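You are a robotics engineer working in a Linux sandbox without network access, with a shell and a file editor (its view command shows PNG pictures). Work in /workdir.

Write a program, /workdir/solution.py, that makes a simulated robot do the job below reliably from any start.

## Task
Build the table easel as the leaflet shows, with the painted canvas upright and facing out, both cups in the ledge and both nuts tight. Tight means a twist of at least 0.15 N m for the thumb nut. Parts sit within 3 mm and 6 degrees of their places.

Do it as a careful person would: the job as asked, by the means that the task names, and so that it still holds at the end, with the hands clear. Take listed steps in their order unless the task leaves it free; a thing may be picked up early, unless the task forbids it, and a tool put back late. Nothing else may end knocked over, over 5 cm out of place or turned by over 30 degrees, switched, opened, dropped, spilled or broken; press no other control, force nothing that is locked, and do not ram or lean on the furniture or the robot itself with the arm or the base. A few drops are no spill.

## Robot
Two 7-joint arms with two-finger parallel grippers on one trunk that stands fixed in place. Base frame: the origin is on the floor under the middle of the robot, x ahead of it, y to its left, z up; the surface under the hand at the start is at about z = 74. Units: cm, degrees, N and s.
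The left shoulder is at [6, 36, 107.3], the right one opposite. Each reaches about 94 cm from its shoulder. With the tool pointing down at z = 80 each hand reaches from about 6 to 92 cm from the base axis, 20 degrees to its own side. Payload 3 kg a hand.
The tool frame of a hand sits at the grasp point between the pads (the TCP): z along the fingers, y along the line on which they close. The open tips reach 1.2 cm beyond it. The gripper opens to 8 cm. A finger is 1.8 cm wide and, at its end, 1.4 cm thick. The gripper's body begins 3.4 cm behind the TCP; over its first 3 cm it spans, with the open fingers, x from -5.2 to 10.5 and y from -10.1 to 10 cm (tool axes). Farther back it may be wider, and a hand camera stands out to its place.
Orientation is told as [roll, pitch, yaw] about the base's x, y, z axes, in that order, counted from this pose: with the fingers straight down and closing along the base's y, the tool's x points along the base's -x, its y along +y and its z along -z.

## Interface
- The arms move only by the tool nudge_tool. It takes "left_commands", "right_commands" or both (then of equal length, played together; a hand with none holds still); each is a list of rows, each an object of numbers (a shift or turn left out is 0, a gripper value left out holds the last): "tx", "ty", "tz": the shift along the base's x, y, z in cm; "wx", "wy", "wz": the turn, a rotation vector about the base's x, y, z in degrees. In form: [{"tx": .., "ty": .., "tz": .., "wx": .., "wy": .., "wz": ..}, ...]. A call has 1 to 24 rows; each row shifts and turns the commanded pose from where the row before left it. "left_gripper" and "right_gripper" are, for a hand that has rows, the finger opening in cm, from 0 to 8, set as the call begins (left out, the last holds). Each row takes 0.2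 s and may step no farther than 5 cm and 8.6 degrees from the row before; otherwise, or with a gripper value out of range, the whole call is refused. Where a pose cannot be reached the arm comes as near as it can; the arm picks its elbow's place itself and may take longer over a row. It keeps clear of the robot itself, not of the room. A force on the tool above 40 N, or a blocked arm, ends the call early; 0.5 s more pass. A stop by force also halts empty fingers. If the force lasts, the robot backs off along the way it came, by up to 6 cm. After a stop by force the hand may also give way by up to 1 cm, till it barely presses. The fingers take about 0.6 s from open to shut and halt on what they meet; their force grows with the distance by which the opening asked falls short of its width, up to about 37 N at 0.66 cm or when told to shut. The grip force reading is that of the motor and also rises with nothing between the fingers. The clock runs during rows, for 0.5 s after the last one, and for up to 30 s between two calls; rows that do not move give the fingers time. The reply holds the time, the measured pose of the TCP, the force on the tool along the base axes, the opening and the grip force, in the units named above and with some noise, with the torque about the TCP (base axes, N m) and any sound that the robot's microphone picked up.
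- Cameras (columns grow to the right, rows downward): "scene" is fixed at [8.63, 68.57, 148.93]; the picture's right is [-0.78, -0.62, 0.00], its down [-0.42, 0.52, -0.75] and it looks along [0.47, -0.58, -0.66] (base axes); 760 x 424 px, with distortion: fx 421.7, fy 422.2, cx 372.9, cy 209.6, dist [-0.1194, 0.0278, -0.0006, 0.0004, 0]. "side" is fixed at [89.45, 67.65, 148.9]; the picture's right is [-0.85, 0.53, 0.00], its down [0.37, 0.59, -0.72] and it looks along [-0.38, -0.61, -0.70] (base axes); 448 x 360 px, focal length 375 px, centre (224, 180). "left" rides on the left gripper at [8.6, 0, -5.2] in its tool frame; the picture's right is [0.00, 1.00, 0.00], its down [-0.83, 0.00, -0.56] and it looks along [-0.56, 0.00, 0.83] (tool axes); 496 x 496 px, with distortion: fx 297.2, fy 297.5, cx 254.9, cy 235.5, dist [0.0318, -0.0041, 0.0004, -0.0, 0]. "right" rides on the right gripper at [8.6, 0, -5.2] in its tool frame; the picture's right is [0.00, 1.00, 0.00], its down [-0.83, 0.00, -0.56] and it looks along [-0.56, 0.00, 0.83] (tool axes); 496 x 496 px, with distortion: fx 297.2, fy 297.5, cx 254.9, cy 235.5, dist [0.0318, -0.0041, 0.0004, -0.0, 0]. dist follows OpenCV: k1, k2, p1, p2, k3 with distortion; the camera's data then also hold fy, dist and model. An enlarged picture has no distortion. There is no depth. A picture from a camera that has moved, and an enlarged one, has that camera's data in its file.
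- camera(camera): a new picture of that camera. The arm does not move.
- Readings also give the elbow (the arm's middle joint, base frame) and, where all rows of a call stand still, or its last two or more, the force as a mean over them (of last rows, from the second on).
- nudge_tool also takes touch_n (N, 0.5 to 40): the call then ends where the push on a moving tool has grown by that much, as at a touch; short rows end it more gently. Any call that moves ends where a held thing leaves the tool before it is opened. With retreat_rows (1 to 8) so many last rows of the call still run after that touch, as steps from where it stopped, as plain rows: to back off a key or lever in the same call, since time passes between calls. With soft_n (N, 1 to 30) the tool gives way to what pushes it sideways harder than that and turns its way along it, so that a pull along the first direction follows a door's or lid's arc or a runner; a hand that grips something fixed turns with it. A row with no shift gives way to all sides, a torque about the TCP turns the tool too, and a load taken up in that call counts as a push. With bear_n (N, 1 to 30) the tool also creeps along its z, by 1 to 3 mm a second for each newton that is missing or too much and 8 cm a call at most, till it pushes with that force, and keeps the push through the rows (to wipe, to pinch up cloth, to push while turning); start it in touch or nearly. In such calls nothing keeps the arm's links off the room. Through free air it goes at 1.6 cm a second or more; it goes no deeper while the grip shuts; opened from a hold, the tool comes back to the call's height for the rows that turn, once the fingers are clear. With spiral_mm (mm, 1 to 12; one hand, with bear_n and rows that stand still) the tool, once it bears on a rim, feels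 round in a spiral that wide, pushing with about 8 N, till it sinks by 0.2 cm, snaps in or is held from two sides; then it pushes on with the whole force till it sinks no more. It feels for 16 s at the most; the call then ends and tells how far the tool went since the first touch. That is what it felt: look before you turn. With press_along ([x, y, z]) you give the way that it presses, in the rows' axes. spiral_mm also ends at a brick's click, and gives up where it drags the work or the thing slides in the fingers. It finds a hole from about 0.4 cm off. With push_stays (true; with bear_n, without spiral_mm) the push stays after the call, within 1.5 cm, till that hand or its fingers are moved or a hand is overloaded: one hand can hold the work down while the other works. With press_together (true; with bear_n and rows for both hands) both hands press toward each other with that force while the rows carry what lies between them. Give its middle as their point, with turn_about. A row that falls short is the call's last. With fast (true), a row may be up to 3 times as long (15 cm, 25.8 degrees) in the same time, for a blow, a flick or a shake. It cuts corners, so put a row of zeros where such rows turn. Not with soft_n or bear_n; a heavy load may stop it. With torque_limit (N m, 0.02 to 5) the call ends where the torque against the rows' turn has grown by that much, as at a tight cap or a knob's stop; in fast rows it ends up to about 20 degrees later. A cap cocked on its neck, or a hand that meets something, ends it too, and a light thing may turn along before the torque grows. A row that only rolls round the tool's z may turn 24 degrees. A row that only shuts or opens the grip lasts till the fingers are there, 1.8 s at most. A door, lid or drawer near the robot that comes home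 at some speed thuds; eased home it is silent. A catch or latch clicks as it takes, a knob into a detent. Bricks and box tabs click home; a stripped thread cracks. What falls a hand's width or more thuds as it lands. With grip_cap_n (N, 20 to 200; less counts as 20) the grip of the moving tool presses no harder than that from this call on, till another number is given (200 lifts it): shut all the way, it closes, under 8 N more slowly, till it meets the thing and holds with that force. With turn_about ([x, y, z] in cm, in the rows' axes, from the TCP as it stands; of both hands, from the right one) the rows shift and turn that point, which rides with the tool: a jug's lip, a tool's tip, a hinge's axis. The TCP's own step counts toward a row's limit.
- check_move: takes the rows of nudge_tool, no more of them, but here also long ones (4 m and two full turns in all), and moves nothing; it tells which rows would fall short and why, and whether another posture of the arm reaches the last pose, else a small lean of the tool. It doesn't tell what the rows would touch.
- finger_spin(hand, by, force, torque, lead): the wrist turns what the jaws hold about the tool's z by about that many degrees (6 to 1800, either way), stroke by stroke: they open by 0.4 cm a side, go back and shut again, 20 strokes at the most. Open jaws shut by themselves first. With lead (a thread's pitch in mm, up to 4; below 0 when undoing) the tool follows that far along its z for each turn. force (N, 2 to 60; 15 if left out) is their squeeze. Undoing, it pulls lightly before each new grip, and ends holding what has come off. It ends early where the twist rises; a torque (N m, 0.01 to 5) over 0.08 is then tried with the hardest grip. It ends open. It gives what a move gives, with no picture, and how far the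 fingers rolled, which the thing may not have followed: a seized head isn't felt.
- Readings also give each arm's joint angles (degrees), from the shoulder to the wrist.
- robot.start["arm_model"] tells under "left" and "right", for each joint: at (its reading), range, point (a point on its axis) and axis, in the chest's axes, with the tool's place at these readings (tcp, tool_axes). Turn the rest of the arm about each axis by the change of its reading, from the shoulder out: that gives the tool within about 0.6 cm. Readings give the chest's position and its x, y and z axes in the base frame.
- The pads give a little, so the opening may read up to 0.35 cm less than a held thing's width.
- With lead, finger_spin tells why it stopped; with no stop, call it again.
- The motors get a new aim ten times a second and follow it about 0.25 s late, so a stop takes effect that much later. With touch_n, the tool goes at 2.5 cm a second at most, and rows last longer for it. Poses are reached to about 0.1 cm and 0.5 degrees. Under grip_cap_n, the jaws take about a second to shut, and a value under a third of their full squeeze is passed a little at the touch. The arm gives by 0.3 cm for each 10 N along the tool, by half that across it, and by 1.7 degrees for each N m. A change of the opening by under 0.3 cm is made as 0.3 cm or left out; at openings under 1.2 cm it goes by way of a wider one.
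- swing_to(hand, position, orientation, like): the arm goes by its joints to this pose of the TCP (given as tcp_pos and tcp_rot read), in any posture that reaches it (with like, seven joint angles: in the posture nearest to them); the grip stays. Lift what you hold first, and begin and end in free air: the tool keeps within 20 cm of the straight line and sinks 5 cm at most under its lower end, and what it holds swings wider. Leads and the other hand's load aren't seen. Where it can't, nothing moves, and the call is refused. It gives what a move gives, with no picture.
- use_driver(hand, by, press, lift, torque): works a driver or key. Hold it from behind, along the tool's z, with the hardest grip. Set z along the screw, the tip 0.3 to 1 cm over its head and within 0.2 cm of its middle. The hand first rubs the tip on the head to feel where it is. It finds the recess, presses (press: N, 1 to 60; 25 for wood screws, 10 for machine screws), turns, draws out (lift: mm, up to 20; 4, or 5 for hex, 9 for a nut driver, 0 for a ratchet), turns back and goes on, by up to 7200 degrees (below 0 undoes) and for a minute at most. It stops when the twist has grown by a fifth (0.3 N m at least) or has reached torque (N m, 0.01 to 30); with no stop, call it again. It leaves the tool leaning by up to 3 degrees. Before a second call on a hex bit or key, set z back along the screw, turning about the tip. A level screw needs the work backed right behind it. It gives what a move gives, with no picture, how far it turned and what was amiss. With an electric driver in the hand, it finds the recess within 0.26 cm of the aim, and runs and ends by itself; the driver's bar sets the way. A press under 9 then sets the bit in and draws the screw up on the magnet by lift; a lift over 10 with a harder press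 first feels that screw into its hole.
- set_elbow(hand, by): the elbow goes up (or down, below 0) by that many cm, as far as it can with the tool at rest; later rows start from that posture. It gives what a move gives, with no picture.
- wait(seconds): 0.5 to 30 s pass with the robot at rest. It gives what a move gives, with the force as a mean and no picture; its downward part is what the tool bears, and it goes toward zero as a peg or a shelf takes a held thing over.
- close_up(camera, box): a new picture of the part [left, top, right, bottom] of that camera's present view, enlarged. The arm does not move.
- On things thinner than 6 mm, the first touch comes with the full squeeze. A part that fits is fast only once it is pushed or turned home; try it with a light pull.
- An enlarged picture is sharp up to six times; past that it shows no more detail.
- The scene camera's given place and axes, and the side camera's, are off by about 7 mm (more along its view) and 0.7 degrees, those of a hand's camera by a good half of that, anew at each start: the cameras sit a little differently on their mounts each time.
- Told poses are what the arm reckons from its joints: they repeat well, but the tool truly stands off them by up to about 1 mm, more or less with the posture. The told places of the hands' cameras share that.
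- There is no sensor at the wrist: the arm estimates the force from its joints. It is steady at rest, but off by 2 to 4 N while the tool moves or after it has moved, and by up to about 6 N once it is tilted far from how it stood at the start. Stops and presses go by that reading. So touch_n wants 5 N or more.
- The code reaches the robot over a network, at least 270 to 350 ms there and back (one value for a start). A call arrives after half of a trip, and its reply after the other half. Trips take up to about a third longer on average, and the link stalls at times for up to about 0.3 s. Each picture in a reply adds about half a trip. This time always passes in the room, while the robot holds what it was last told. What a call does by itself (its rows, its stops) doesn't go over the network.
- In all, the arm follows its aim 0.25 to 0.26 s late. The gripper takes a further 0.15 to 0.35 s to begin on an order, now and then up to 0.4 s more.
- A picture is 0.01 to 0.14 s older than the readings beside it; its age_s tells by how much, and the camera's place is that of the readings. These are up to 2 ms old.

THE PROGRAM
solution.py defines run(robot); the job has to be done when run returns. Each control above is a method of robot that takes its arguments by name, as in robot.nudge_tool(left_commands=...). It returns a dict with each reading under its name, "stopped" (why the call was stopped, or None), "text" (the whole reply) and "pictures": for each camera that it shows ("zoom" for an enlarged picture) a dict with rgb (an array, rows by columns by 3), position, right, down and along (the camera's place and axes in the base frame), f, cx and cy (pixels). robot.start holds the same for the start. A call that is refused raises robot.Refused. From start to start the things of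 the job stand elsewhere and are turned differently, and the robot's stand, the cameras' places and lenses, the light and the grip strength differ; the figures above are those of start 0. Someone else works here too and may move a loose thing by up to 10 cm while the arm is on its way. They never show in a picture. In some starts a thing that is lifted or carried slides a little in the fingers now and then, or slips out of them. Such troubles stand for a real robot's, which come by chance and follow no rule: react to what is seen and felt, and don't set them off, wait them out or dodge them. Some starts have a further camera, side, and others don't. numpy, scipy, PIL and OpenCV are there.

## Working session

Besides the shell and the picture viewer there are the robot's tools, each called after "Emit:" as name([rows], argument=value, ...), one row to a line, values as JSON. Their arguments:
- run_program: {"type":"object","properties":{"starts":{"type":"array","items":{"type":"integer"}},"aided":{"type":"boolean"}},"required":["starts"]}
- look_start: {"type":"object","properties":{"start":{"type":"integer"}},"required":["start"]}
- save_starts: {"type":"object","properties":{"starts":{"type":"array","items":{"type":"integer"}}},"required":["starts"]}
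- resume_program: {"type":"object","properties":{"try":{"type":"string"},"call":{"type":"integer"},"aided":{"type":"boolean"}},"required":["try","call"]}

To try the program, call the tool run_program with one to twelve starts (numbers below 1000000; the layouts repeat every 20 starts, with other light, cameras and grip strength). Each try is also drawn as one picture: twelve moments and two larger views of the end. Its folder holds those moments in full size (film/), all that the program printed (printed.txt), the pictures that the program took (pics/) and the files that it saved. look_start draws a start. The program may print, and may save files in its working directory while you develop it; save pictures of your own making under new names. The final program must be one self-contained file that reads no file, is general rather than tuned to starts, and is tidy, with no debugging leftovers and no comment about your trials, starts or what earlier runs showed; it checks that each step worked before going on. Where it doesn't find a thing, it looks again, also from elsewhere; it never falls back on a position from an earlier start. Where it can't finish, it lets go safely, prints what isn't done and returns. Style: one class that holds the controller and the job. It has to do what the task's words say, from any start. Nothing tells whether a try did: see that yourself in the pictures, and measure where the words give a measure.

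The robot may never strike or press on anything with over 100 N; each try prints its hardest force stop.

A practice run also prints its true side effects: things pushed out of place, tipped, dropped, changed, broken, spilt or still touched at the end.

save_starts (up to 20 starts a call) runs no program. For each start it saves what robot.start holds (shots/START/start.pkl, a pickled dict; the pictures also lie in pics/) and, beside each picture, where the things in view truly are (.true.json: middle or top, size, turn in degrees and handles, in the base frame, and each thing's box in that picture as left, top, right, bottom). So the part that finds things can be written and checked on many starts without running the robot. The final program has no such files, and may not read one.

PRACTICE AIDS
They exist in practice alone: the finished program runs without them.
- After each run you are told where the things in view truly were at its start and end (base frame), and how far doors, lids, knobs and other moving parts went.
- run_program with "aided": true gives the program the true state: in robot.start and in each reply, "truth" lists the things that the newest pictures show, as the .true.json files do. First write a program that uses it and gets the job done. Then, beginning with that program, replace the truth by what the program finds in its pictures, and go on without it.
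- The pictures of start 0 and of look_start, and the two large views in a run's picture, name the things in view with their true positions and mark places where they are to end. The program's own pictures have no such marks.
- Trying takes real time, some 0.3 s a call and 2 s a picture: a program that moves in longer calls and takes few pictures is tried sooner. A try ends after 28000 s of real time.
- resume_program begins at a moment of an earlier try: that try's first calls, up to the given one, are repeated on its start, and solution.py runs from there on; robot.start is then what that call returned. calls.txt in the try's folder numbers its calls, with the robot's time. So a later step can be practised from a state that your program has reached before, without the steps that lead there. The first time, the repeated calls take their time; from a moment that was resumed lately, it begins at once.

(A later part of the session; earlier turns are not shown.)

Emit:
run_program(starts=[220,221,222,235,236,237,238,239,223,224,225,226])

```text
start 220: the program ran to its end; ended at 1907 s after 803 calls; force stops 0; side effects: none; picture: runs/041_start220/film.png
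truly, at the start (base frame, cm): easel base middle [56.8, 10.8, 76.2], turned -178.0 degrees; front stretcher middle [49.9, 28.9, 75.8], turned -88.0 degrees; upright middle [40.1, 32.1, 75.8], turned -147.0 degrees; corner brace middle [42.5, -7.4, 75.6], turned -109.0 degrees; corner brace middle [42.8, -15.1, 75.6], turned -109.0 degrees; upright middle [45.1, 32.2, 75.8], turned -147.0 degrees; corner brace middle [43.0, -22.8, 75.6], turned -109.0 degrees; corner brace middle [43.2, -30.5, 75.6], turned -109.0 degrees; canvas ledge middle [58.9, 37.8, 75.8], turned 76.0 degrees; painted canvas middle [65.0, -14.7, 82.4], turned -88.0 degrees; clamp rail middle [56.8, -14.4, 75.8], turned -88.0 degrees; dipper cup middle [59.6, -28.7, 76.6], turned 96.0 degrees; dipper cup middle [73.1, -15.4, 75.5], turned 96.0 degrees; thumb nut middle [50.2, -4.6, 75.5], turned 57.0 degrees; thumb nut middle [48.7, -13.3, 75.5], turned -3.0 degrees; long grey parts board middle [52.9, 6.9, 75.0], turned -88.0 degrees
truly, at the end (base frame, cm): easel base middle [52.0, 9.8, 76.2], turned -88.0 degrees; front stretcher middle [44.4, 9.6, 77.8], turned 92.0 degrees; upright middle [52.1, 3.8, 88.0], turned 89.0 degrees; corner brace middle [55.0, 15.9, 79.0], turned -88.0 degrees; corner brace middle [55.4, 3.9, 79.0], turned -88.0 degrees; upright middle [51.7, 15.8, 88.0], turned 178.0 degrees; corner brace middle [48.7, 15.7, 79.0], turned 92.0 degrees; corner brace middle [49.0, 3.7, 79.0], turned 92.0 degrees; canvas ledge middle [51.0, 9.7, 82.4], turned -88.0 degrees; painted canvas middle [49.8, 9.6, 90.2], turned -88.0 degrees; clamp rail middle [50.7, 9.8, 98.0], turned -88.0 degrees; dipper cup middle [51.4, -1.3, 84.0], turned 51.0 degrees; dipper cup middle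 [50.6, 20.7, 84.0], turned -57.0 degrees; thumb nut middle [51.7, 15.7, 99.5], turned -114.0 degrees; thumb nut middle [52.1, 3.8, 99.5], turned -174.0 degrees; folded white t-shirt middle [48.7, -52.0, 77.1], turned -89.0 degrees
The easel is built.

start 221: the program ran to its end; ended at 1938 s after 879 calls; force stops 0; side effects: none; picture: runs/041_start221/film.png
truly, at the start (base frame, cm): easel base middle [73.2, 7.4, 76.1], turned -101.0 degrees; front stretcher middle [56.9, 29.0, 75.8], turned -90.0 degrees; upright middle [47.2, 32.5, 75.8], turned -170.0 degrees; corner brace middle [48.4, -7.0, 75.6], turned -115.0 degrees; corner brace middle [48.4, -14.7, 75.6], turned -115.0 degrees; upright middle [52.2, 32.5, 75.8], turned -170.0 degrees; corner brace middle [48.4, -22.4, 75.6], turned -115.0 degrees; corner brace middle [48.4, -30.1, 75.6], turned -115.0 degrees; canvas ledge middle [67.9, 34.5, 75.8], turned -80.0 degrees; painted canvas middle [70.7, -15.0, 82.4], turned -90.0 degrees; clamp rail middle [62.5, -14.5, 75.8], turned -90.0 degrees; dipper cup middle [59.8, -32.5, 76.6], turned 70.0 degrees; dipper cup middle [42.3, -0.8, 75.7], turned -15.0 degrees; thumb nut middle [59.3, -3.3, 75.5], turned -85.0 degrees; thumb nut middle [54.1, -3.0, 75.5], turned 63.0 degrees; folded white t-shirt middle [53.7, -51.9, 77.1], turned -89.0 degrees
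truly, at the end (base frame, cm): easel base middle [54.6, 10.0, 76.2], turned -90.0 degrees; front stretcher middle [47.0, 9.9, 77.8], turned 91.0 degrees; upright middle [54.5, 16.0, 88.0], turned -93.0 degrees; corner brace middle [57.9, 4.0, 79.0], turned -89.0 degrees; corner brace middle [51.4, 16.0, 79.0], turned 91.0 degrees; upright middle [54.6, 4.1, 88.0], turned -92.0 degrees; corner brace middle [57.8, 16.1, 79.0], turned -90.0 degrees; corner brace middle [51.5, 4.0, 79.0], turned 90.0 degrees; canvas ledge middle [53.6, 10.0, 82.4], turned -90.0 degrees; painted canvas middle [52.4, 10.1, 90.2], turned -89.0 degrees; clamp rail middle [53.3, 10.0, 98.0], turned -89.0 degrees; dipper cup middle [53.6, -0.9, 84.0], turned -24.0 degrees; dipper cup middle [53.5, 20.9, 84.0], turned -171.0 degrees; thumb nut middle [54.4, 15.9, 99.6], turned -129.0 degrees; thumb nut middle [54.5, 4.1, 99.5], turned 10.0 degrees; folded white t-shirt middle [53.7, -51.9, 77.1], turned -89.0 degrees
Trouble: the brace is not where it was expected.
The easel is built.

start 222: the program ran to its end; ended at 2110 s after 973 calls; force stops 0; side effects: none; picture: runs/041_start222/film.png
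truly, at the start (base frame, cm): easel base middle [64.9, 17.0, 76.2], turned -90.0 degrees; front stretcher middle [60.6, 39.0, 75.8], turned -90.0 degrees; upright middle [50.9, 42.5, 75.8], turned -144.0 degrees; corner brace middle [52.2, 3.0, 75.6], turned -110.0 degrees; corner brace middle [52.2, -4.7, 75.6], turned -110.0 degrees; upright middle [55.9, 42.5, 75.8], turned -144.0 degrees; corner brace middle [52.2, -12.4, 75.6], turned -110.0 degrees; corner brace middle [52.2, -20.1, 75.6], turned -110.0 degrees; canvas ledge middle [71.3, 44.6, 75.8], turned 113.0 degrees; painted canvas middle [74.4, -5.0, 82.4], turned -90.0 degrees; clamp rail middle [66.2, -4.5, 75.8], turned -90.0 degrees; dipper cup middle [48.1, 21.6, 76.6], turned 78.0 degrees; dipper cup middle [69.0, -18.5, 76.6], turned 59.0 degrees; thumb nut middle [59.1, 3.5, 75.5], turned 90.0 degrees; thumb nut middle [59.1, -2.5, 75.5], turned 90.0 degrees; long grey parts board middle [62.9, 17.0, 75.0], turned -90.0 degrees
truly, at the end (base frame, cm): easel base middle [58.4, 19.9, 76.2], turned -90.0 degrees; front stretcher middle [50.7, 20.0, 77.8], turned 90.0 degrees; upright middle [58.4, 25.9, 88.0], turned 176.0 degrees; corner brace middle [61.6, 25.9, 79.0], turned -91.0 degrees; corner brace middle [55.3, 26.0, 79.0], turned 90.0 degrees; upright middle [58.4, 14.0, 88.0], turned -94.0 degrees; corner brace middle [61.5, 13.9, 79.0], turned -90.0 degrees; corner brace middle [55.2, 14.0, 79.0], turned 89.0 degrees; canvas ledge middle [57.4, 19.9, 82.4], turned -90.0 degrees; painted canvas middle [56.2, 19.9, 90.2], turned -90.0 degrees; clamp rail middle [57.2, 20.0, 98.0], turned -90.0 degrees; dipper cup middle [57.5, 30.9, 84.0], turned 12.0 degrees; dipper cup middle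 [57.3, 9.0, 84.0], turned 0.0 degrees; thumb nut middle [58.4, 25.9, 99.5], turned -81.0 degrees; thumb nut middle [58.4, 14.0, 99.5], turned -172.0 degrees; folded white t-shirt middle [58.7, -41.9, 77.1], turned -89.0 degrees
Trouble: the right hand has no clear route.
Trouble: the brace is not where it was expected.
Trouble: the right hand did not arrive (stopped in row 9 (right hand): the held thing left the tool; the commanded pose is now the measured one).
The easel is built.

start 235: the program ran to its end; ended at 1811 s after 771 calls; force stops 0; side effects: none; picture: runs/041_start235/film.png
truly, at the start (base frame, cm): easel base middle [68.5, 6.7, 76.1], turned -172.0 degrees; front stretcher middle [54.9, 28.5, 75.8], turned -89.0 degrees; upright middle [45.1, 31.8, 75.8], turned -166.0 degrees; corner brace middle [47.2, -7.7, 75.6], turned -112.0 degrees; corner brace middle [47.4, -15.4, 75.6], turned -112.0 degrees; upright middle [50.1, 31.9, 75.8], turned -166.0 degrees; corner brace middle [47.5, -23.1, 75.6], turned -112.0 degrees; corner brace middle [47.7, -30.8, 75.6], turned -112.0 degrees; canvas ledge middle [65.6, 32.7, 75.8], turned -77.0 degrees; painted canvas middle [69.6, -15.2, 82.4], turned -89.0 degrees; clamp rail middle [61.4, -14.9, 75.8], turned -89.0 degrees; dipper cup middle [62.8, -33.8, 76.6], turned 10.0 degrees; dipper cup middle [53.5, -38.9, 75.5], turned -3.0 degrees; thumb nut middle [49.0, 3.2, 75.5], turned 158.0 degrees; thumb nut middle [54.3, -13.0, 75.5], turned 91.0 degrees; long grey parts board middle [57.7, 6.5, 75.0], turned -89.0 degrees
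truly, at the end (base frame, cm): easel base middle [52.9, 9.3, 76.2], turned -89.0 degrees; front stretcher middle [45.3, 9.1, 77.8], turned 91.0 degrees; upright middle [53.0, 3.3, 88.0], turned 89.0 degrees; corner brace middle [56.0, 15.3, 79.0], turned -89.0 degrees; corner brace middle [56.2, 3.3, 79.0], turned -89.0 degrees; upright middle [52.8, 15.3, 88.0], turned -3.0 degrees; corner brace middle [49.7, 15.2, 79.0], turned 91.0 degrees; corner brace middle [49.9, 3.2, 79.0], turned 90.0 degrees; canvas ledge middle [51.9, 9.2, 82.4], turned -89.0 degrees; painted canvas middle [50.7, 9.2, 90.2], turned -89.0 degrees; clamp rail middle [51.6, 9.3, 98.0], turned -89.0 degrees; dipper cup middle [52.1, -1.8, 84.0], turned -53.0 degrees; dipper cup middle [51.7, 20.3, 84.0], turned -83.0 degrees; thumb nut middle [52.9, 3.3, 99.5], turned 134.0 degrees; thumb nut middle [52.7, 15.3, 99.5], turned 165.0 degrees; folded white t-shirt middle [53.7, -51.9, 77.1], turned -89.0 degrees
The easel is built.

start 236: the program ran to its end; ended at 1884 s after 790 calls; force stops 0; side effects: none; picture: runs/041_start236/film.png
truly, at the start (base frame, cm): easel base middle [53.4, 19.4, 76.2], turned -88.0 degrees; front stretcher middle [48.2, 41.2, 75.8], turned -88.0 degrees; upright middle [38.4, 44.3, 75.8], turned -157.0 degrees; corner brace middle [41.2, 4.9, 75.6], turned -108.0 degrees; corner brace middle [41.5, -2.8, 75.6], turned -108.0 degrees; upright middle [43.4, 44.5, 75.8], turned -157.0 degrees; corner brace middle [41.8, -10.5, 75.6], turned -108.0 degrees; corner brace middle [42.1, -18.2, 75.6], turned -108.0 degrees; canvas ledge middle [66.7, 46.3, 75.7], turned 110.0 degrees; painted canvas middle [63.8, -2.2, 82.4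], turned -88.0 degrees; clamp rail middle [55.6, -2.0, 75.8], turned -88.0 degrees; dipper cup middle [39.9, 20.5, 76.6], turned -135.0 degrees; dipper cup middle [56.4, -16.4, 76.6], turned 41.0 degrees; thumb nut middle [48.1, 5.7, 75.5], turned 92.0 degrees; thumb nut middle [48.8, 1.2, 75.5], turned 65.0 degrees; long grey parts board middle [51.4, 19.3, 75.0], turned -88.0 degrees
truly, at the end (base frame, cm): easel base middle [52.0, 22.3, 76.2], turned -88.0 degrees; front stretcher middle [44.3, 22.1, 77.8], turned -88.0 degrees; upright middle [52.2, 16.4, 88.0], turned 178.0 degrees; corner brace middle [55.4, 16.4, 79.0], turned -88.0 degrees; corner brace middle [55.0, 28.4, 79.0], turned -88.0 degrees; upright middle [51.8, 28.3, 88.0], turned 178.0 degrees; corner brace middle [48.6, 28.2, 79.0], turned 92.0 degrees; corner brace middle [49.1, 16.2, 79.0], turned 92.0 degrees; canvas ledge middle [51.0, 22.3, 82.4], turned -88.0 degrees; painted canvas middle [49.9, 22.3, 90.2], turned -88.0 degrees; clamp rail middle [50.8, 22.3, 98.0], turned -88.0 degrees; dipper cup middle [50.6, 33.3, 84.0], turned -25.0 degrees; dipper cup middle [51.5, 11.4, 84.0], turned -64.0 degrees; thumb nut middle [51.8, 28.3, 99.5], turned 137.0 degrees; thumb nut middle [52.3, 16.4, 99.5], turned -85.0 degrees; folded white t-shirt middle [48.7, -41.9, 77.1], turned -89.0 degrees
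The easel is built.

start 237: the program ran to its end; ended at 2027 s after 777 calls; force stops 0; side effects: none; picture: runs/041_start237/film.png
truly, at the start (base frame, cm): easel base middle [49.2, 12.4, 76.2], turned -92.0 degrees; front stretcher middle [45.8, 34.6, 75.8], turned -92.0 degrees; upright middle [36.2, 38.4, 75.8], turned -168.0 degrees; corner brace middle [35.9, -1.1, 75.6], turned -113.0 degrees; corner brace middle [35.6, -8.8, 75.6], turned -113.0 degrees; upright middle [41.2, 38.3, 75.8], turned -168.0 degrees; corner brace middle [35.3, -16.5, 75.6], turned -113.0 degrees; corner brace middle [35.0, -24.2, 75.6], turned -113.0 degrees; canvas ledge middle [64.2, 38.3, 75.7], turned -117.0 degrees; painted canvas middle [57.9, -9.9, 82.4], turned -92.0 degrees; clamp rail middle [49.7, -9.1, 75.8], turned -92.0 degrees; dipper cup middle [46.4, -28.0, 76.6], turned -27.0 degrees; dipper cup middle [42.3, -15.6, 76.6], turned 67.0 degrees; thumb nut middle [41.8, -2.1, 75.5], turned -33.0 degrees; thumb nut middle [42.7, -6.9, 75.5], turned 88.0 degrees; yellow t-shirt middle [70.7, -45.4, 76.8], its own corners (two of the hem, then the upper outer ends) [[77.0, -47.2, 74.2], [74.1, -38.5, 74.2], [71.1, -35.8, 74.1], [75.1, -53.6, 74.1]], the middle of its top edge [60.7, -43.3, 74.2], 20% lying open
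truly, at the end (base frame, cm): easel base middle [51.8, 15.3, 76.2], turned -92.0 degrees; front stretcher middle [44.2, 15.7, 77.8], turned -92.0 degrees; upright middle [51.6, 9.4, 88.0], turned -96.0 degrees; corner brace middle [54.7, 9.2, 79.0], turned -93.0 degrees; corner brace middle [48.9, 21.5, 79.0], turned 88.0 degrees; upright middle [52.1, 21.3, 88.0], turned -96.0 degrees; corner brace middle [55.2, 21.2, 79.0], turned -93.0 degrees; corner brace middle [48.4, 9.5, 79.0], turned 87.0 degrees; canvas ledge middle [50.8, 15.4, 82.4], turned -93.0 degrees; painted canvas middle [49.7, 15.4, 90.2], turned -92.0 degrees; clamp rail middle [50.6, 15.4, 98.0], turned -92.0 degrees; dipper cup middle [51.4, 26.4, 84.0], turned -104.0 degrees; dipper cup middle [50.3, 4.4, 84.0], turned 42.0 degrees; thumb nut middle [52.1, 21.3, 99.5], turned 93.0 degrees; thumb nut middle [51.6, 9.4, 99.5], turned 31.0 degrees; folded white t-shirt middle [43.7, -47.0, 77.1], turned -89.0 degrees
Trouble: the upright is not where it was expected.
The easel is built.

start 238: the program ran to its end; ended at 1825 s after 767 calls; force stops 0; side effects: none; picture: runs/041_start238/film.png
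truly, at the start (base frame, cm): easel base middle [58.3, 23.5, 76.1], turned -79.0 degrees; front stretcher middle [46.2, 45.5, 75.8], turned -92.0 degrees; upright middle [36.6, 49.4, 75.8], turned -172.0 degrees; corner brace middle [36.3, 9.8, 75.6], turned -116.0 degrees; corner brace middle [35.9, 2.2, 75.6], turned -116.0 degrees; upright middle [41.6, 49.2, 75.8], turned -172.0 degrees; corner brace middle [35.6, -5.5, 75.6], turned -116.0 degrees; corner brace middle [35.3, -13.2, 75.6], turned -116.0 degrees; canvas ledge middle [55.1, 48.6, 75.8], turned -92.0 degrees; painted canvas middle [58.2, 0.9, 82.4], turned -92.0 degrees; clamp rail middle [49.8, 2.2, 75.8], turned 98.0 degrees; dipper cup middle [43.8, -16.5, 76.6], turned -53.0 degrees; dipper cup middle [53.9, -13.5, 76.6], turned -81.0 degrees; thumb nut middle [43.2, 10.1, 75.5], turned 88.0 degrees; thumb nut middle [43.0, 4.1, 75.5], turned 88.0 degrees; long grey parts board middle [47.6, 23.4, 75.0], turned -92.0 degrees
truly, at the end (base frame, cm): easel base middle [52.2, 26.4, 76.2], turned -93.0 degrees; front stretcher middle [44.5, 26.8, 77.8], turned -93.0 degrees; upright middle [52.4, 32.4, 88.0], turned -96.0 degrees; corner brace middle [55.0, 20.3, 79.0], turned -92.0 degrees; corner brace middle [55.6, 32.3, 79.0], turned -92.0 degrees; upright middle [51.9, 20.4, 88.0], turned -96.0 degrees; corner brace middle [49.3, 32.6, 79.0], turned 87.0 degrees; corner brace middle [48.7, 20.6, 79.0], turned 87.0 degrees; canvas ledge middle [51.1, 26.5, 82.4], turned -93.0 degrees; painted canvas middle [50.0, 26.6, 90.2], turned -92.0 degrees; clamp rail middle [51.0, 26.6, 98.0], turned -92.0 degrees; dipper cup middle [51.6, 37.4, 84.0], turned 12.0 degrees; dipper cup middle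 [50.6, 15.6, 84.0], turned 175.0 degrees; thumb nut middle [52.4, 32.4, 99.5], turned 117.0 degrees; thumb nut middle [51.9, 20.4, 99.5], turned -57.0 degrees; yellow petal middle [61.2, -77.0, 74.8], turned 8.0 degrees
Trouble: the upright is not where it was expected.
The easel is built.

start 239: the program ran to its end; ended at 2155 s after 908 calls; force stops 0; side effects: none; picture: runs/041_start239/film.png
truly, at the start (base frame, cm): easel base middle [46.2, 22.0, 76.2], turned -90.0 degrees; front stretcher middle [41.9, 44.0, 75.8], turned -90.0 degrees; upright middle [32.2, 47.5, 75.8], turned -165.0 degrees; corner brace middle [33.4, 8.0, 75.6], turned -111.0 degrees; corner brace middle [33.4, 0.3, 75.6], turned -111.0 degrees; upright middle [37.2, 47.5, 75.8], turned -165.0 degrees; corner brace middle [33.4, -7.4, 75.6], turned -111.0 degrees; corner brace middle [33.4, -15.1, 75.6], turned -111.0 degrees; canvas ledge middle [60.4, 44.9, 75.7], turned -178.0 degrees; painted canvas middle [55.7, 0.0, 82.4], turned -90.0 degrees; clamp rail middle [47.5, 0.5, 75.8], turned -90.0 degrees; dipper cup middle [27.3, 15.9, 75.7], turned -2.0 degrees; dipper cup middle [46.1, -12.1, 76.6], turned 54.0 degrees; thumb nut middle [40.4, 8.5, 75.5], turned 90.0 degrees; thumb nut middle [40.4, 2.5, 75.5], turned 90.0 degrees; yellow t-shirt middle [65.7, -35.4, 76.8], its own corners (two of the hem, then the upper outer ends) [[72.0, -37.2, 74.2], [69.1, -28.5, 74.2], [66.1, -25.8, 74.1], [70.1, -43.6, 74.1]], the middle of its top edge [55.7, -33.3, 74.2], 20% lying open
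truly, at the end (base frame, cm): easel base middle [48.7, 24.9, 76.2], turned -91.0 degrees; front stretcher middle [41.1, 25.1, 77.8], turned 89.0 degrees; upright middle [48.8, 30.9, 88.0], turned -5.0 degrees; corner brace middle [51.8, 18.8, 79.0], turned -91.0 degrees; corner brace middle [52.0, 30.9, 79.0], turned -91.0 degrees; upright middle [48.6, 18.9, 88.0], turned -5.0 degrees; corner brace middle [45.7, 31.0, 79.0], turned 89.0 degrees; corner brace middle [45.4, 19.0, 79.0], turned 89.0 degrees; canvas ledge middle [47.7, 24.9, 82.4], turned -91.0 degrees; painted canvas middle [46.6, 24.9, 90.2], turned -91.0 degrees; clamp rail middle [47.5, 25.0, 98.0], turned -91.0 degrees; dipper cup middle [47.5, 13.9, 84.0], turned -154.0 degrees; dipper cup middle [48.0, 35.9, 84.0], turned -177.0 degrees; thumb nut middle [48.6, 18.9, 99.5], turned 36.0 degrees; thumb nut middle [48.8, 30.9, 99.5], turned -142.0 degrees; yellow petal middle [56.2, -77.0, 74.8], turned 8.0 degrees
Trouble: the nut is not where it was expected.
Trouble: the easel is not where it was expected.
Trouble: the right hand did not arrive (out of reach).
The easel is built.

start 223: the program ran to its end; ended at 1839 s after 771 calls; force stops 0; side effects: none; picture: runs/041_start223/film.png
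truly, at the start (base frame, cm): easel base middle [57.8, 8.9, 76.1], turned -92.0 degrees; front stretcher middle [45.1, 29.7, 75.8], turned -91.0 degrees; upright middle [35.4, 33.5, 75.8], turned -165.0 degrees; corner brace middle [35.7, -6.1, 75.6], turned -114.0 degrees; corner brace middle [35.5, -13.8, 75.6], turned -114.0 degrees; upright middle [40.4, 33.4, 75.8], turned -165.0 degrees; corner brace middle [35.3, -21.5, 75.6], turned -114.0 degrees; corner brace middle [35.1, -29.2, 75.6], turned -114.0 degrees; canvas ledge middle [53.9, 33.0, 75.8], turned -91.0 degrees; painted canvas middle [57.7, -14.6, 82.4], turned -91.0 degrees; clamp rail middle [49.6, -13.9, 75.8], turned -91.0 degrees; dipper cup middle [35.3, 1.1, 76.6], turned -85.0 degrees; dipper cup middle [40.7, -37.5, 75.5], turned -4.0 degrees; thumb nut middle [41.8, -3.8, 75.5], turned -147.0 degrees; thumb nut middle [41.9, -14.5, 75.5], turned -78.0 degrees; long grey parts board middle [46.8, 7.7, 75.0], turned -91.0 degrees
truly, at the end (base frame, cm): easel base middle [51.3, 10.5, 76.2], turned -92.0 degrees; front stretcher middle [43.6, 10.8, 77.8], turned 88.0 degrees; upright middle [51.2, 4.5, 88.0], turned -94.0 degrees; corner brace middle [54.7, 16.4, 79.0], turned -92.0 degrees; corner brace middle [54.3, 4.4, 79.0], turned -92.0 degrees; upright middle [51.5, 16.5, 88.0], turned 175.0 degrees; corner brace middle [48.4, 16.6, 79.0], turned 88.0 degrees; corner brace middle [48.0, 4.6, 79.0], turned 88.0 degrees; canvas ledge middle [50.3, 10.6, 82.4], turned -92.0 degrees; painted canvas middle [49.2, 10.6, 90.2], turned -92.0 degrees; clamp rail middle [50.2, 10.6, 98.0], turned -91.0 degrees; dipper cup middle [50.0, -0.4, 84.0], turned 126.0 degrees; dipper cup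 middle [50.6, 21.5, 84.0], turned -40.0 degrees; thumb nut middle [51.5, 16.5, 99.5], turned 130.0 degrees; thumb nut middle [51.2, 4.5, 99.5], turned -157.0 degrees; folded white t-shirt middle [43.7, -52.0, 77.1], turned -89.0 degrees
The easel is built.

start 224: the program ran to its end; ended at 1886 s after 839 calls; force stops 0; side effects: none; picture: runs/041_start224/film.png
truly, at the start (base frame, cm): easel base middle [62.9, 17.9, 76.2], turned 97.0 degrees; front stretcher middle [53.9, 36.6, 75.8], turned -90.0 degrees; upright middle [44.2, 40.2, 75.8], turned -163.0 degrees; corner brace middle [45.4, 0.6, 75.6], turned -112.0 degrees; corner brace middle [45.4, -7.1, 75.6], turned -112.0 degrees; upright middle [49.2, 40.2, 75.8], turned -163.0 degrees; corner brace middle [45.4, -14.8, 75.6], turned -112.0 degrees; corner brace middle [45.4, -22.5, 75.6], turned -112.0 degrees; canvas ledge middle [71.0, 42.7, 75.8], turned 28.0 degrees; painted canvas middle [67.7, -7.4, 82.4], turned -90.0 degrees; clamp rail middle [59.5, -6.9, 75.8], turned -90.0 degrees; dipper cup middle [56.3, -25.3, 76.6], turned -121.0 degrees; dipper cup middle [43.5, 9.7, 76.6], turned -46.0 degrees; thumb nut middle [54.5, 4.1, 75.5], turned -86.0 degrees; thumb nut middle [50.7, -5.5, 75.5], turned -155.0 degrees; long grey parts board middle [56.2, 14.6, 75.0], turned -90.0 degrees
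truly, at the end (base frame, cm): easel base middle [52.2, 17.7, 76.2], turned -90.0 degrees; front stretcher middle [44.5, 17.7, 77.8], turned -90.0 degrees; upright middle [52.1, 11.7, 88.0], turned 177.0 degrees; corner brace middle [55.3, 11.7, 79.0], turned -90.0 degrees; corner brace middle [55.3, 23.7, 79.0], turned -90.0 degrees; upright middle [52.1, 23.7, 88.0], turned 176.0 degrees; corner brace middle [49.0, 23.7, 79.0], turned 90.0 degrees; corner brace middle [49.0, 11.7, 79.0], turned 90.0 degrees; canvas ledge middle [51.1, 17.7, 82.4], turned -90.0 degrees; painted canvas middle [50.0, 17.7, 90.2], turned -90.0 degrees; clamp rail middle [50.9, 17.7, 98.0], turned -90.0 degrees; dipper cup middle [51.1, 6.7, 84.0], turned 149.0 degrees; dipper cup middle [51.1, 28.7, 84.0], turned 10.0 degrees; thumb nut middle [52.1, 11.7, 99.5], turned 42.0 degrees; thumb nut middle [52.1, 23.7, 99.5], turned -81.0 degrees; folded white t-shirt middle [53.7, -46.9, 77.1], turned -89.0 degrees
The easel is built.

start 225: the program ran to its end; ended at 1862 s after 853 calls; force stops 1, the hardest at 40 N; side effects: none; picture: runs/041_start225/film.png
truly, at the start (base frame, cm): easel base middle [44.7, 21.7, 76.2], turned -88.0 degrees; front stretcher middle [39.7, 43.5, 75.8], turned -88.0 degrees; upright middle [29.9, 46.8, 75.8], turned -165.0 degrees; corner brace middle [32.3, 7.3, 75.6], turned -110.0 degrees; corner brace middle [32.6, -0.4, 75.6], turned -110.0 degrees; upright middle [34.9, 46.9, 75.8], turned -165.0 degrees; corner brace middle [32.8, -8.1, 75.6], turned -110.0 degrees; corner brace middle [33.1, -15.8, 75.6], turned -110.0 degrees; canvas ledge middle [57.0, 51.0, 75.8], turned 56.0 degrees; painted canvas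 middle [54.8, 0.0, 82.4], turned -88.0 degrees; clamp rail middle [46.6, 0.2, 75.8], turned -88.0 degrees; dipper cup middle [53.3, -10.9, 76.6], turned -77.0 degrees; dipper cup middle [41.3, -14.9, 76.6], turned 35.0 degrees; thumb nut middle [39.3, 8.0, 75.5], turned 92.0 degrees; thumb nut middle [40.4, -1.0, 75.5], turned -112.0 degrees; yellow t-shirt middle [65.7, -35.4, 76.8], its own corners (two of the hem, then the upper outer ends) [[72.0, -37.2, 74.2], [69.1, -28.5, 74.2], [66.1, -25.8, 74.1], [70.1, -43.6, 74.1]], the middle of its top edge [55.7, -33.3, 74.2], 20% lying open
truly, at the end (base frame, cm): easel base middle [46.1, 33.0, 82.4], turned 92.0 degrees; front stretcher middle [38.4, 34.2, 82.4], turned 97.0 degrees; upright middle [45.8, 45.1, 76.1], turned 1.0 degrees; corner brace middle [42.8, 35.9, 76.1], turned -87.0 degrees; corner brace middle [42.3, 41.8, 75.6], turned 79.0 degrees; upright middle [32.4, 39.9, 76.4], turned 82.0 degrees; corner brace middle [54.5, 39.8, 75.6], turned 29.0 degrees; corner brace middle [49.1, 36.3, 76.1], turned 93.0 degrees; canvas ledge middle [41.6, 49.5, 77.4], turned 176.0 degrees; painted canvas middle [54.9, 0.0, 82.4], turned -88.0 degrees; clamp rail middle [46.6, 0.2, 75.8], turned -88.0 degrees; dipper cup middle [53.3, -10.9, 76.6], turned -77.0 degrees; dipper cup middle [41.3, -14.9, 76.6], turned 35.0 degrees; thumb nut middle [33.2, 1.2, 75.5], turned 89.0 degrees; thumb nut middle [40.4, -1.0, 75.5], turned -112.0 degrees; yellow petal middle [56.2, -77.0, 74.8], turned 8.0 degrees
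Trouble: the left hand did not arrive (stopped in row 4 (left hand): the held thing left the tool; the commanded pose is now the measured one).
Trouble: the ledge is not where it was expected.
Trouble: the ledge is not where it was expected.
Trouble: the left hand did not arrive (stopped in row 5 (left hand): the force on the tool passed its limit at 40 N (the readings are from after the stop); the commanded pose is now the measured one).
Trouble: the ledge is not where it was expected.
Trouble: the ledge is not where it was expected.
Trouble: the ledge lies another way round.
Trouble: there is no way to take the ledge.
Not done: fit the ledge, fit the canvas, fit the rail, fit the nut, fit the nut, fit the cup, fit the cup

start 226: the program ran to its end; ended at 1922 s after 851 calls; force stops 0; side effects: none; picture: runs/041_start226/film.png
truly, at the start (base frame, cm): easel base middle [55.4, 7.2, 76.2], turned 171.0 degrees; front stretcher middle [50.0, 28.6, 75.8], turned -95.0 degrees; upright middle [40.7, 33.0, 75.8], turned -155.0 degrees; corner brace middle [38.2, -6.5, 75.6], turned -115.0 degrees; corner brace middle [37.5, -14.1, 75.6], turned -115.0 degrees; upright middle [45.7, 32.5, 75.8], turned -155.0 degrees; corner brace middle [36.8, -21.8, 75.6], turned -115.0 degrees; corner brace middle [36.1, -29.5, 75.6], turned -115.0 degrees; canvas ledge middle [61.2, 34.3, 75.8], turned -106.0 degrees; painted canvas middle [59.7, -16.5, 82.4], turned -95.0 degrees; clamp rail middle [51.6, -15.3, 75.8], turned -95.0 degrees; dipper cup middle [36.9, 1.1, 76.6], turned -170.0 degrees; dipper cup middle [43.8, -23.8, 76.6], turned -159.0 degrees; thumb nut middle [43.3, -7.0, 75.5], turned 5.0 degrees; thumb nut middle [44.7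, -12.6, 75.5], turned 85.0 degrees; long grey parts board middle [50.3, 6.5, 75.0], turned -95.0 degrees
truly, at the end (base frame, cm): easel base middle [52.4, 9.2, 76.2], turned -96.0 degrees; front stretcher middle [44.8, 10.0, 77.8], turned 84.0 degrees; upright middle [53.0, 15.2, 88.0], turned -100.0 degrees; corner brace middle [56.2, 14.9, 79.0], turned -96.0 degrees; corner brace middle [55.0, 3.0, 79.0], turned -96.0 degrees; upright middle [51.8, 3.3, 88.0], turned -99.0 degrees; corner brace middle [49.9, 15.5, 79.0], turned 84.0 degrees; corner brace middle [48.7, 3.6, 79.0], turned 84.0 degrees; canvas ledge middle [51.4, 9.4, 82.4], turned -96.0 degrees; painted canvas middle [50.3, 9.5, 90.2], turned -96.0 degrees; clamp rail middle [51.2, 9.5, 98.0], turned -96.0 degrees; dipper cup middle [52.5, 20.3, 84.0], turned 117.0 degrees; dipper cup middle [50.3, -1.5, 84.0], turned 111.0 degrees; thumb nut middle [51.8, 3.3, 99.5], turned -110.0 degrees; thumb nut middle [53.0, 15.2, 99.5], turned -111.0 degrees; folded white t-shirt middle [43.7, -52.0, 77.1], turned -89.0 degrees
Trouble: the left hand was stopped (stopped in row 5 (left hand): the held thing left the tool; the commanded pose is now the measured one).
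Trouble: the left hand did not arrive (stopped in row 13 (left hand): the held thing left the tool; the commanded pose is now the measured one).
The easel is built.
```

View /workdir/runs/041_start225/film.png

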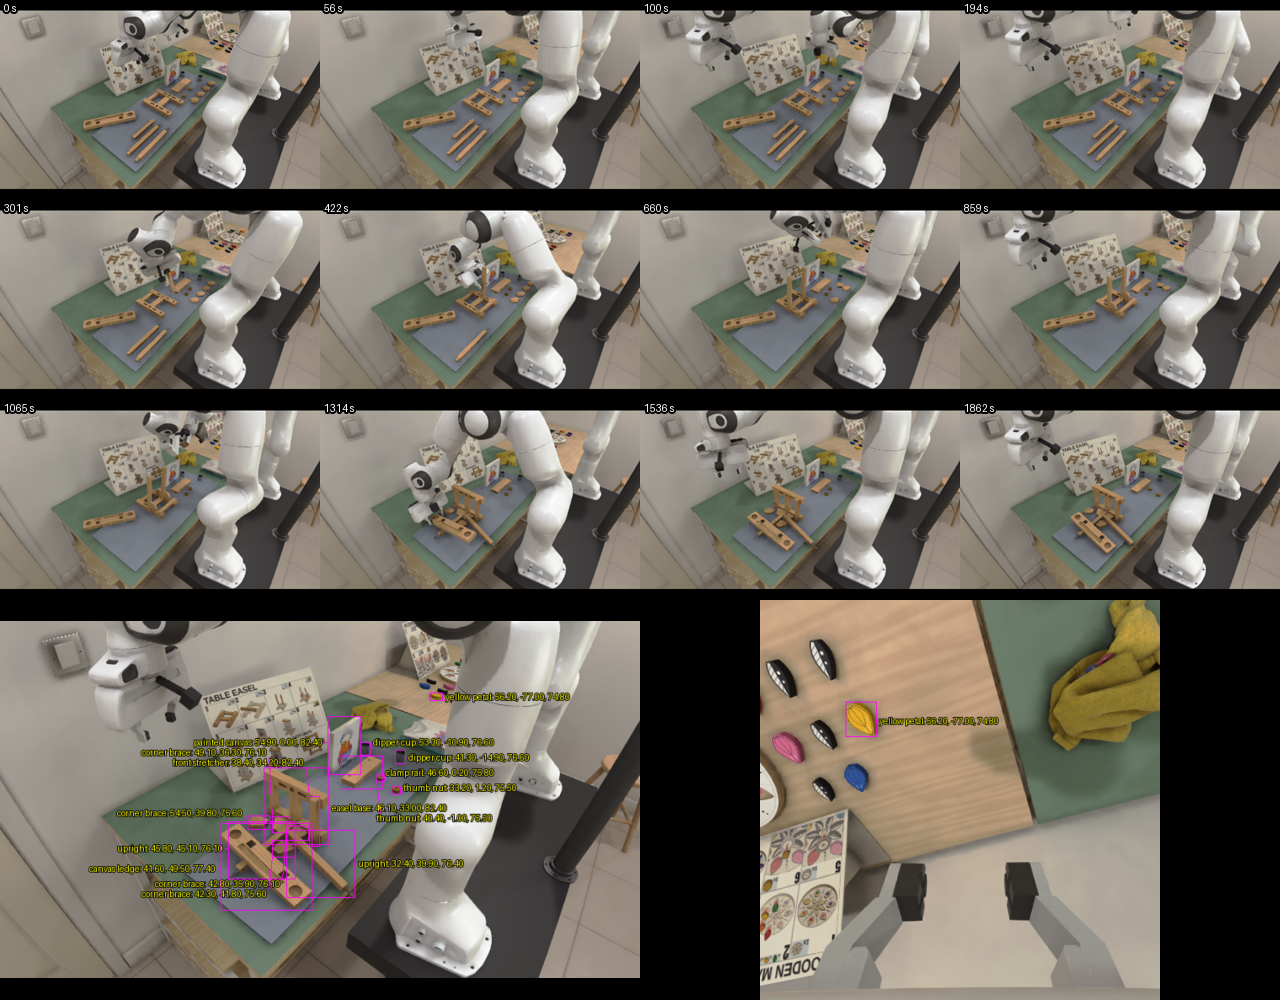

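```bash
cd /workdir/runs/041_start225; ls . film; ls pics | wc -l; ls pics | sed -n '1,6p'; grep -n -i -E "stop|left the" calls.txt | head; wc -l calls.txt; sed -n '1,4p' calls.txt; cp -r /workdir/src /workdir/tmp/src_041
```

```text
.:
calls.txt
film
film.png
pics
printed.txt
solution.py

film:
00_0s.png
01_56s.png
02_100s.png
03_194s.png
04_301s.png
05_422s.png
06_660s.png
07_859s.png
08_1065s.png
09_1314s.png
10_1536s.png
11_1862s.png
438
000_left.json
000_left.png
000_right.json
000_right.png
000_scene.json
000_scene.png
853 calls.txt
1 0.4 s check_move
2 4.6 s nudge_tool
3 4.9 s check_move
4 7.4 s nudge_tool
```

```bash
cd /workdir/runs/041_start225; awk '$2>1040 && $2<1330' calls.txt | awk '{printf "%s:%s:%s ", $1,int($2),substr($4,1,5)}'; echo; ls pics | tail -n +9 | head -4; grep -c close_up calls.txt; cat pics/$(ls pics | tail -2 | head -1) | head -c 600
```

```text
491:1040:nudge 492:1042:nudge 493:1042:close 494:1043:check 495:1049:nudge 496:1053:nudge 497:1054:close 498:1054:check 499:1059:nudge 500:1059:close 501:1061:nudge 502:1062:close 503:1064:nudge 504:1066:nudge 505:1069:nudge 506:1071:nudge 507:1074:nudge 508:1074:check 509:1079:nudge 510:1081:swing 511:1081:close 512:1082:check 513:1087:nudge 514:1093:nudge 515:1093:close 516:1094:close 517:1096:nudge 518:1096:close 519:1097:close 520:1099:nudge 521:1099:close 522:1101:nudge 523:1104:nudge 524:1107:nudge 525:1107:close 526:1110:nudge 527:1113:nudge 528:1113:close 529:1120:swing 530:1120:check 531:1124:nudge 532:1125:close 533:1127:nudge 534:1127:close 535:1130:nudge 536:1132:nudge 537:1134:nudge 538:1136:nudge 539:1137:close 540:1137:check 541:1143:nudge 542:1144:nudge 543:1145:close 544:1145:check 545:1147:nudge 546:1149:nudge 547:1152:nudge 548:1154:nudge 549:1156:swing 550:1156:check 551:1162:nudge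 552:1164:nudge 553:1165:close 554:1167:nudge 555:1167:close 556:1170:nudge 557:1172:nudge 558:1174:nudge 559:1176:nudge 560:1177:close 561:1177:check 562:1183:nudge 563:1185:nudge 564:1186:close 565:1188:swing 566:1189:nudge 567:1189:close 568:1198:check 569:1204:nudge 570:1206:nudge 571:1208:nudge 572:1211:nudge 573:1213:nudge 574:1213:check 575:1219:nudge 576:1222:nudge 577:1224:swing 578:1226:swing 579:1226:check 580:1229:nudge 581:1229:close 582:1230:check 583:1233:nudge 584:1233:close 585:1234:check 586:1237:nudge 587:1237:close 588:1238:check 589:1241:nudge 590:1243:swing 591:1244:check 592:1248:nudge 593:1248:close 594:1249:check 595:1252:nudge 596:1252:close 597:1252:check 598:1255:nudge 599:1256:close 600:1266:check 601:1271:nudge 602:1272:check 603:1277:nudge 604:1280:nudge 605:1281:close 606:1283:nudge 607:1283:close 608:1286:nudge 609:1288:nudge 610:1291:nudge 611:1292:nudge 612:1293:close 613:1294:check 614:1299:nudge 615:1301:nudge 616:1301:close 617:1303:nudge 618:1304:close 619:1305:check 620:1311:nudge 621:1312:nudge 622:1314:nudge 623:1314:close 624:1316:check 625:1317:nudge 626:1319:nudge 627:1322:nudge 628:1324:nudge 629:1324:check 
006_zoom.json
006_zoom.png
009_zoom.json
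009_zoom.png
215
{"position": [43.84, 50.14, 91.89], "right": [0.0696, 0.9976, -0.002], "down": [0.9163, -0.0631, 0.3956], "along": [0.3945, -0.0294, -0.9184], "f": 303.1, "cx": 254.6, "cy": 236.1, "age_s": 0.037}
```

```bash
cd /workdir; cat tmp/pics.py; python3 tmp/pics.py 041_start225 5 532 534 539 543 553 555 560 564 567 581 584 587 593 596 599 605 607 612 616 623
```

```text
# pics.py RUN cols n... : montage of the run's own pictures
import sys,glob,cv2,numpy as np
d=sorted(glob.glob(f'/workdir/runs/{sys.argv[1]}*'))[-1]; cols=int(sys.argv[2]); ims=[]; S=min(560,1680//cols)
for n in sys.argv[3:]:
    im=cv2.imread(f'{d}/pics/{int(n):03d}_zoom.png')
    im=cv2.resize(np.ascontiguousarray(im[::-1,::-1]),(S,S),interpolation=cv2.INTER_AREA); cv2.putText(im,n,(3,14),0,.5,(0,0,255)); ims.append(im)
while len(ims)%cols: ims.append(ims[0]*0)
cv2.imwrite('/workdir/tmp/a.png',np.vstack([np.hstack(ims[i:i+cols]) for i in range(0,len(ims),cols)]))[ WARN:0@0.018] global loadsave.cpp:275 findDecoder imread_('/workdir/runs/041_start225/pics/532_zoom.png'): can't open/read file: check file path/integrity
Traceback (most recent call last):
  File "/workdir/tmp/pics.py", line 6, in <module>
    im=cv2.resize(np.ascontiguousarray(im[::-1,::-1]),(S,S),interpolation=cv2.INTER_AREA); cv2.putText(im,n,(3,14),0,.5,(0,0,255)); ims.append(im)
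                                       ~~^^^^^^^^^^^
TypeError: 'NoneType' object is not subscriptable
```

View /workdir/tmp/a.png

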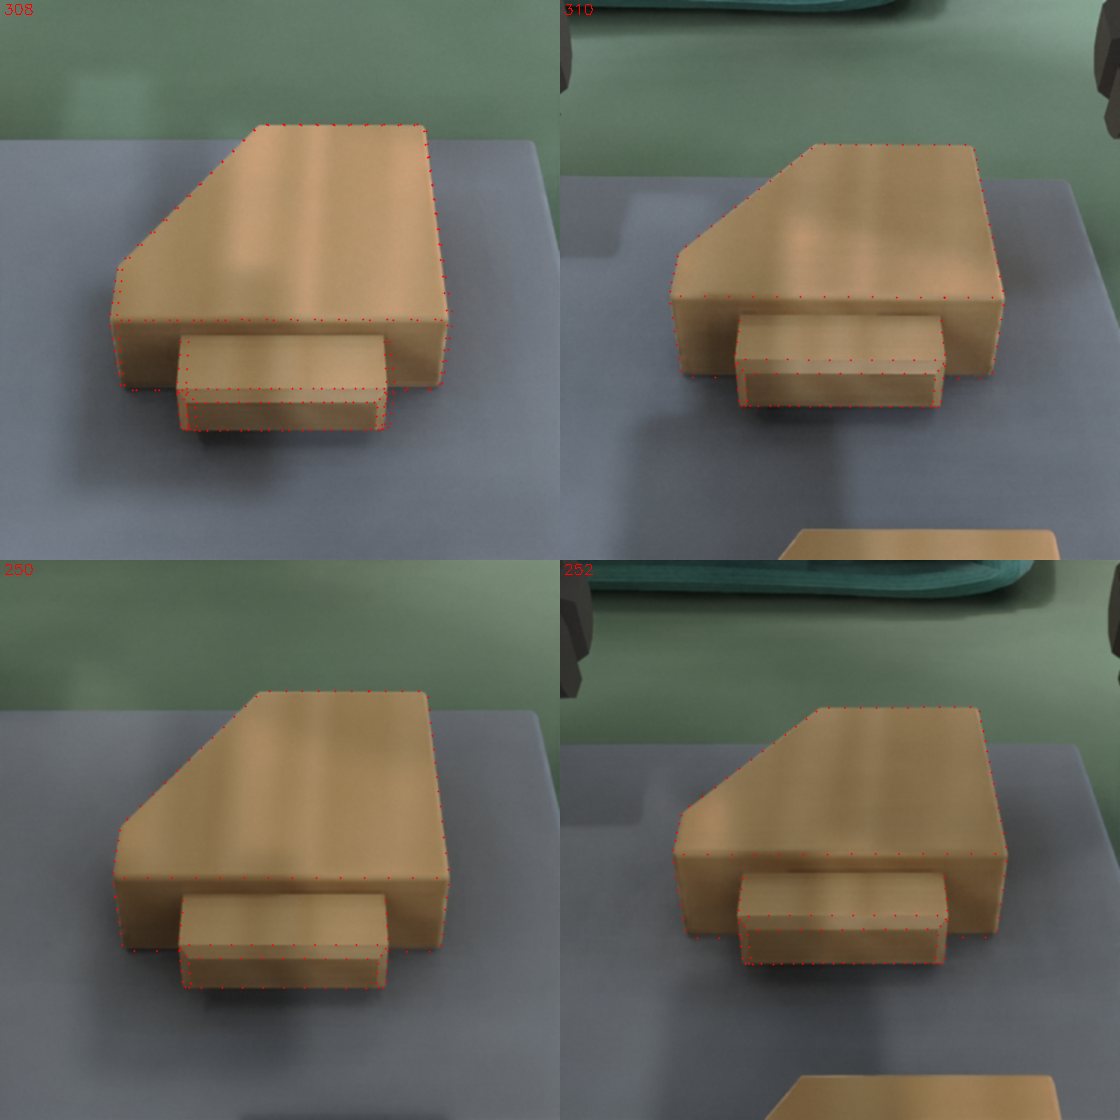

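```bash
cd /workdir; cat > tmp/pics.py <<'E'
# pics.py RUN cols first last : montage of the run's own pictures taken between two calls
import sys,glob,cv2,numpy as np
d=sorted(glob.glob(f'/workdir/runs/{sys.argv[1]}*'))[-1]; cols=int(sys.argv[2]); ims=[]; S=min(560,1680//cols)
calls=[int(l.split()[0]) for l in open(d+'/calls.txt') if 'close_up' in l]
files=sorted(glob.glob(d+'/pics/*_zoom.png'),key=lambda f:int(f.split('/')[-1].split('_')[0]))
assert len(calls)==len(files)
for n,f in zip(calls,files):
    if int(sys.argv[3])<=n<=int(sys.argv[4]):
        im=cv2.imread(f)
        im=cv2.resize(np.ascontiguousarray(im[::-1,::-1]),(S,S),interpolation=cv2.INTER_AREA); cv2.putText(im,str(n),(3,14),0,.5,(0,0,255)); ims.append(im)
while len(ims)%cols: ims.append(ims[0]*0)
cv2.imwrite('/workdir/tmp/a.png',np.vstack([np.hstack(ims[i:i+cols]) for i in range(0,len(ims),cols)]))
E
python3 tmp/pics.py 041_start225 5 532 623
```

```text
(no output)
```

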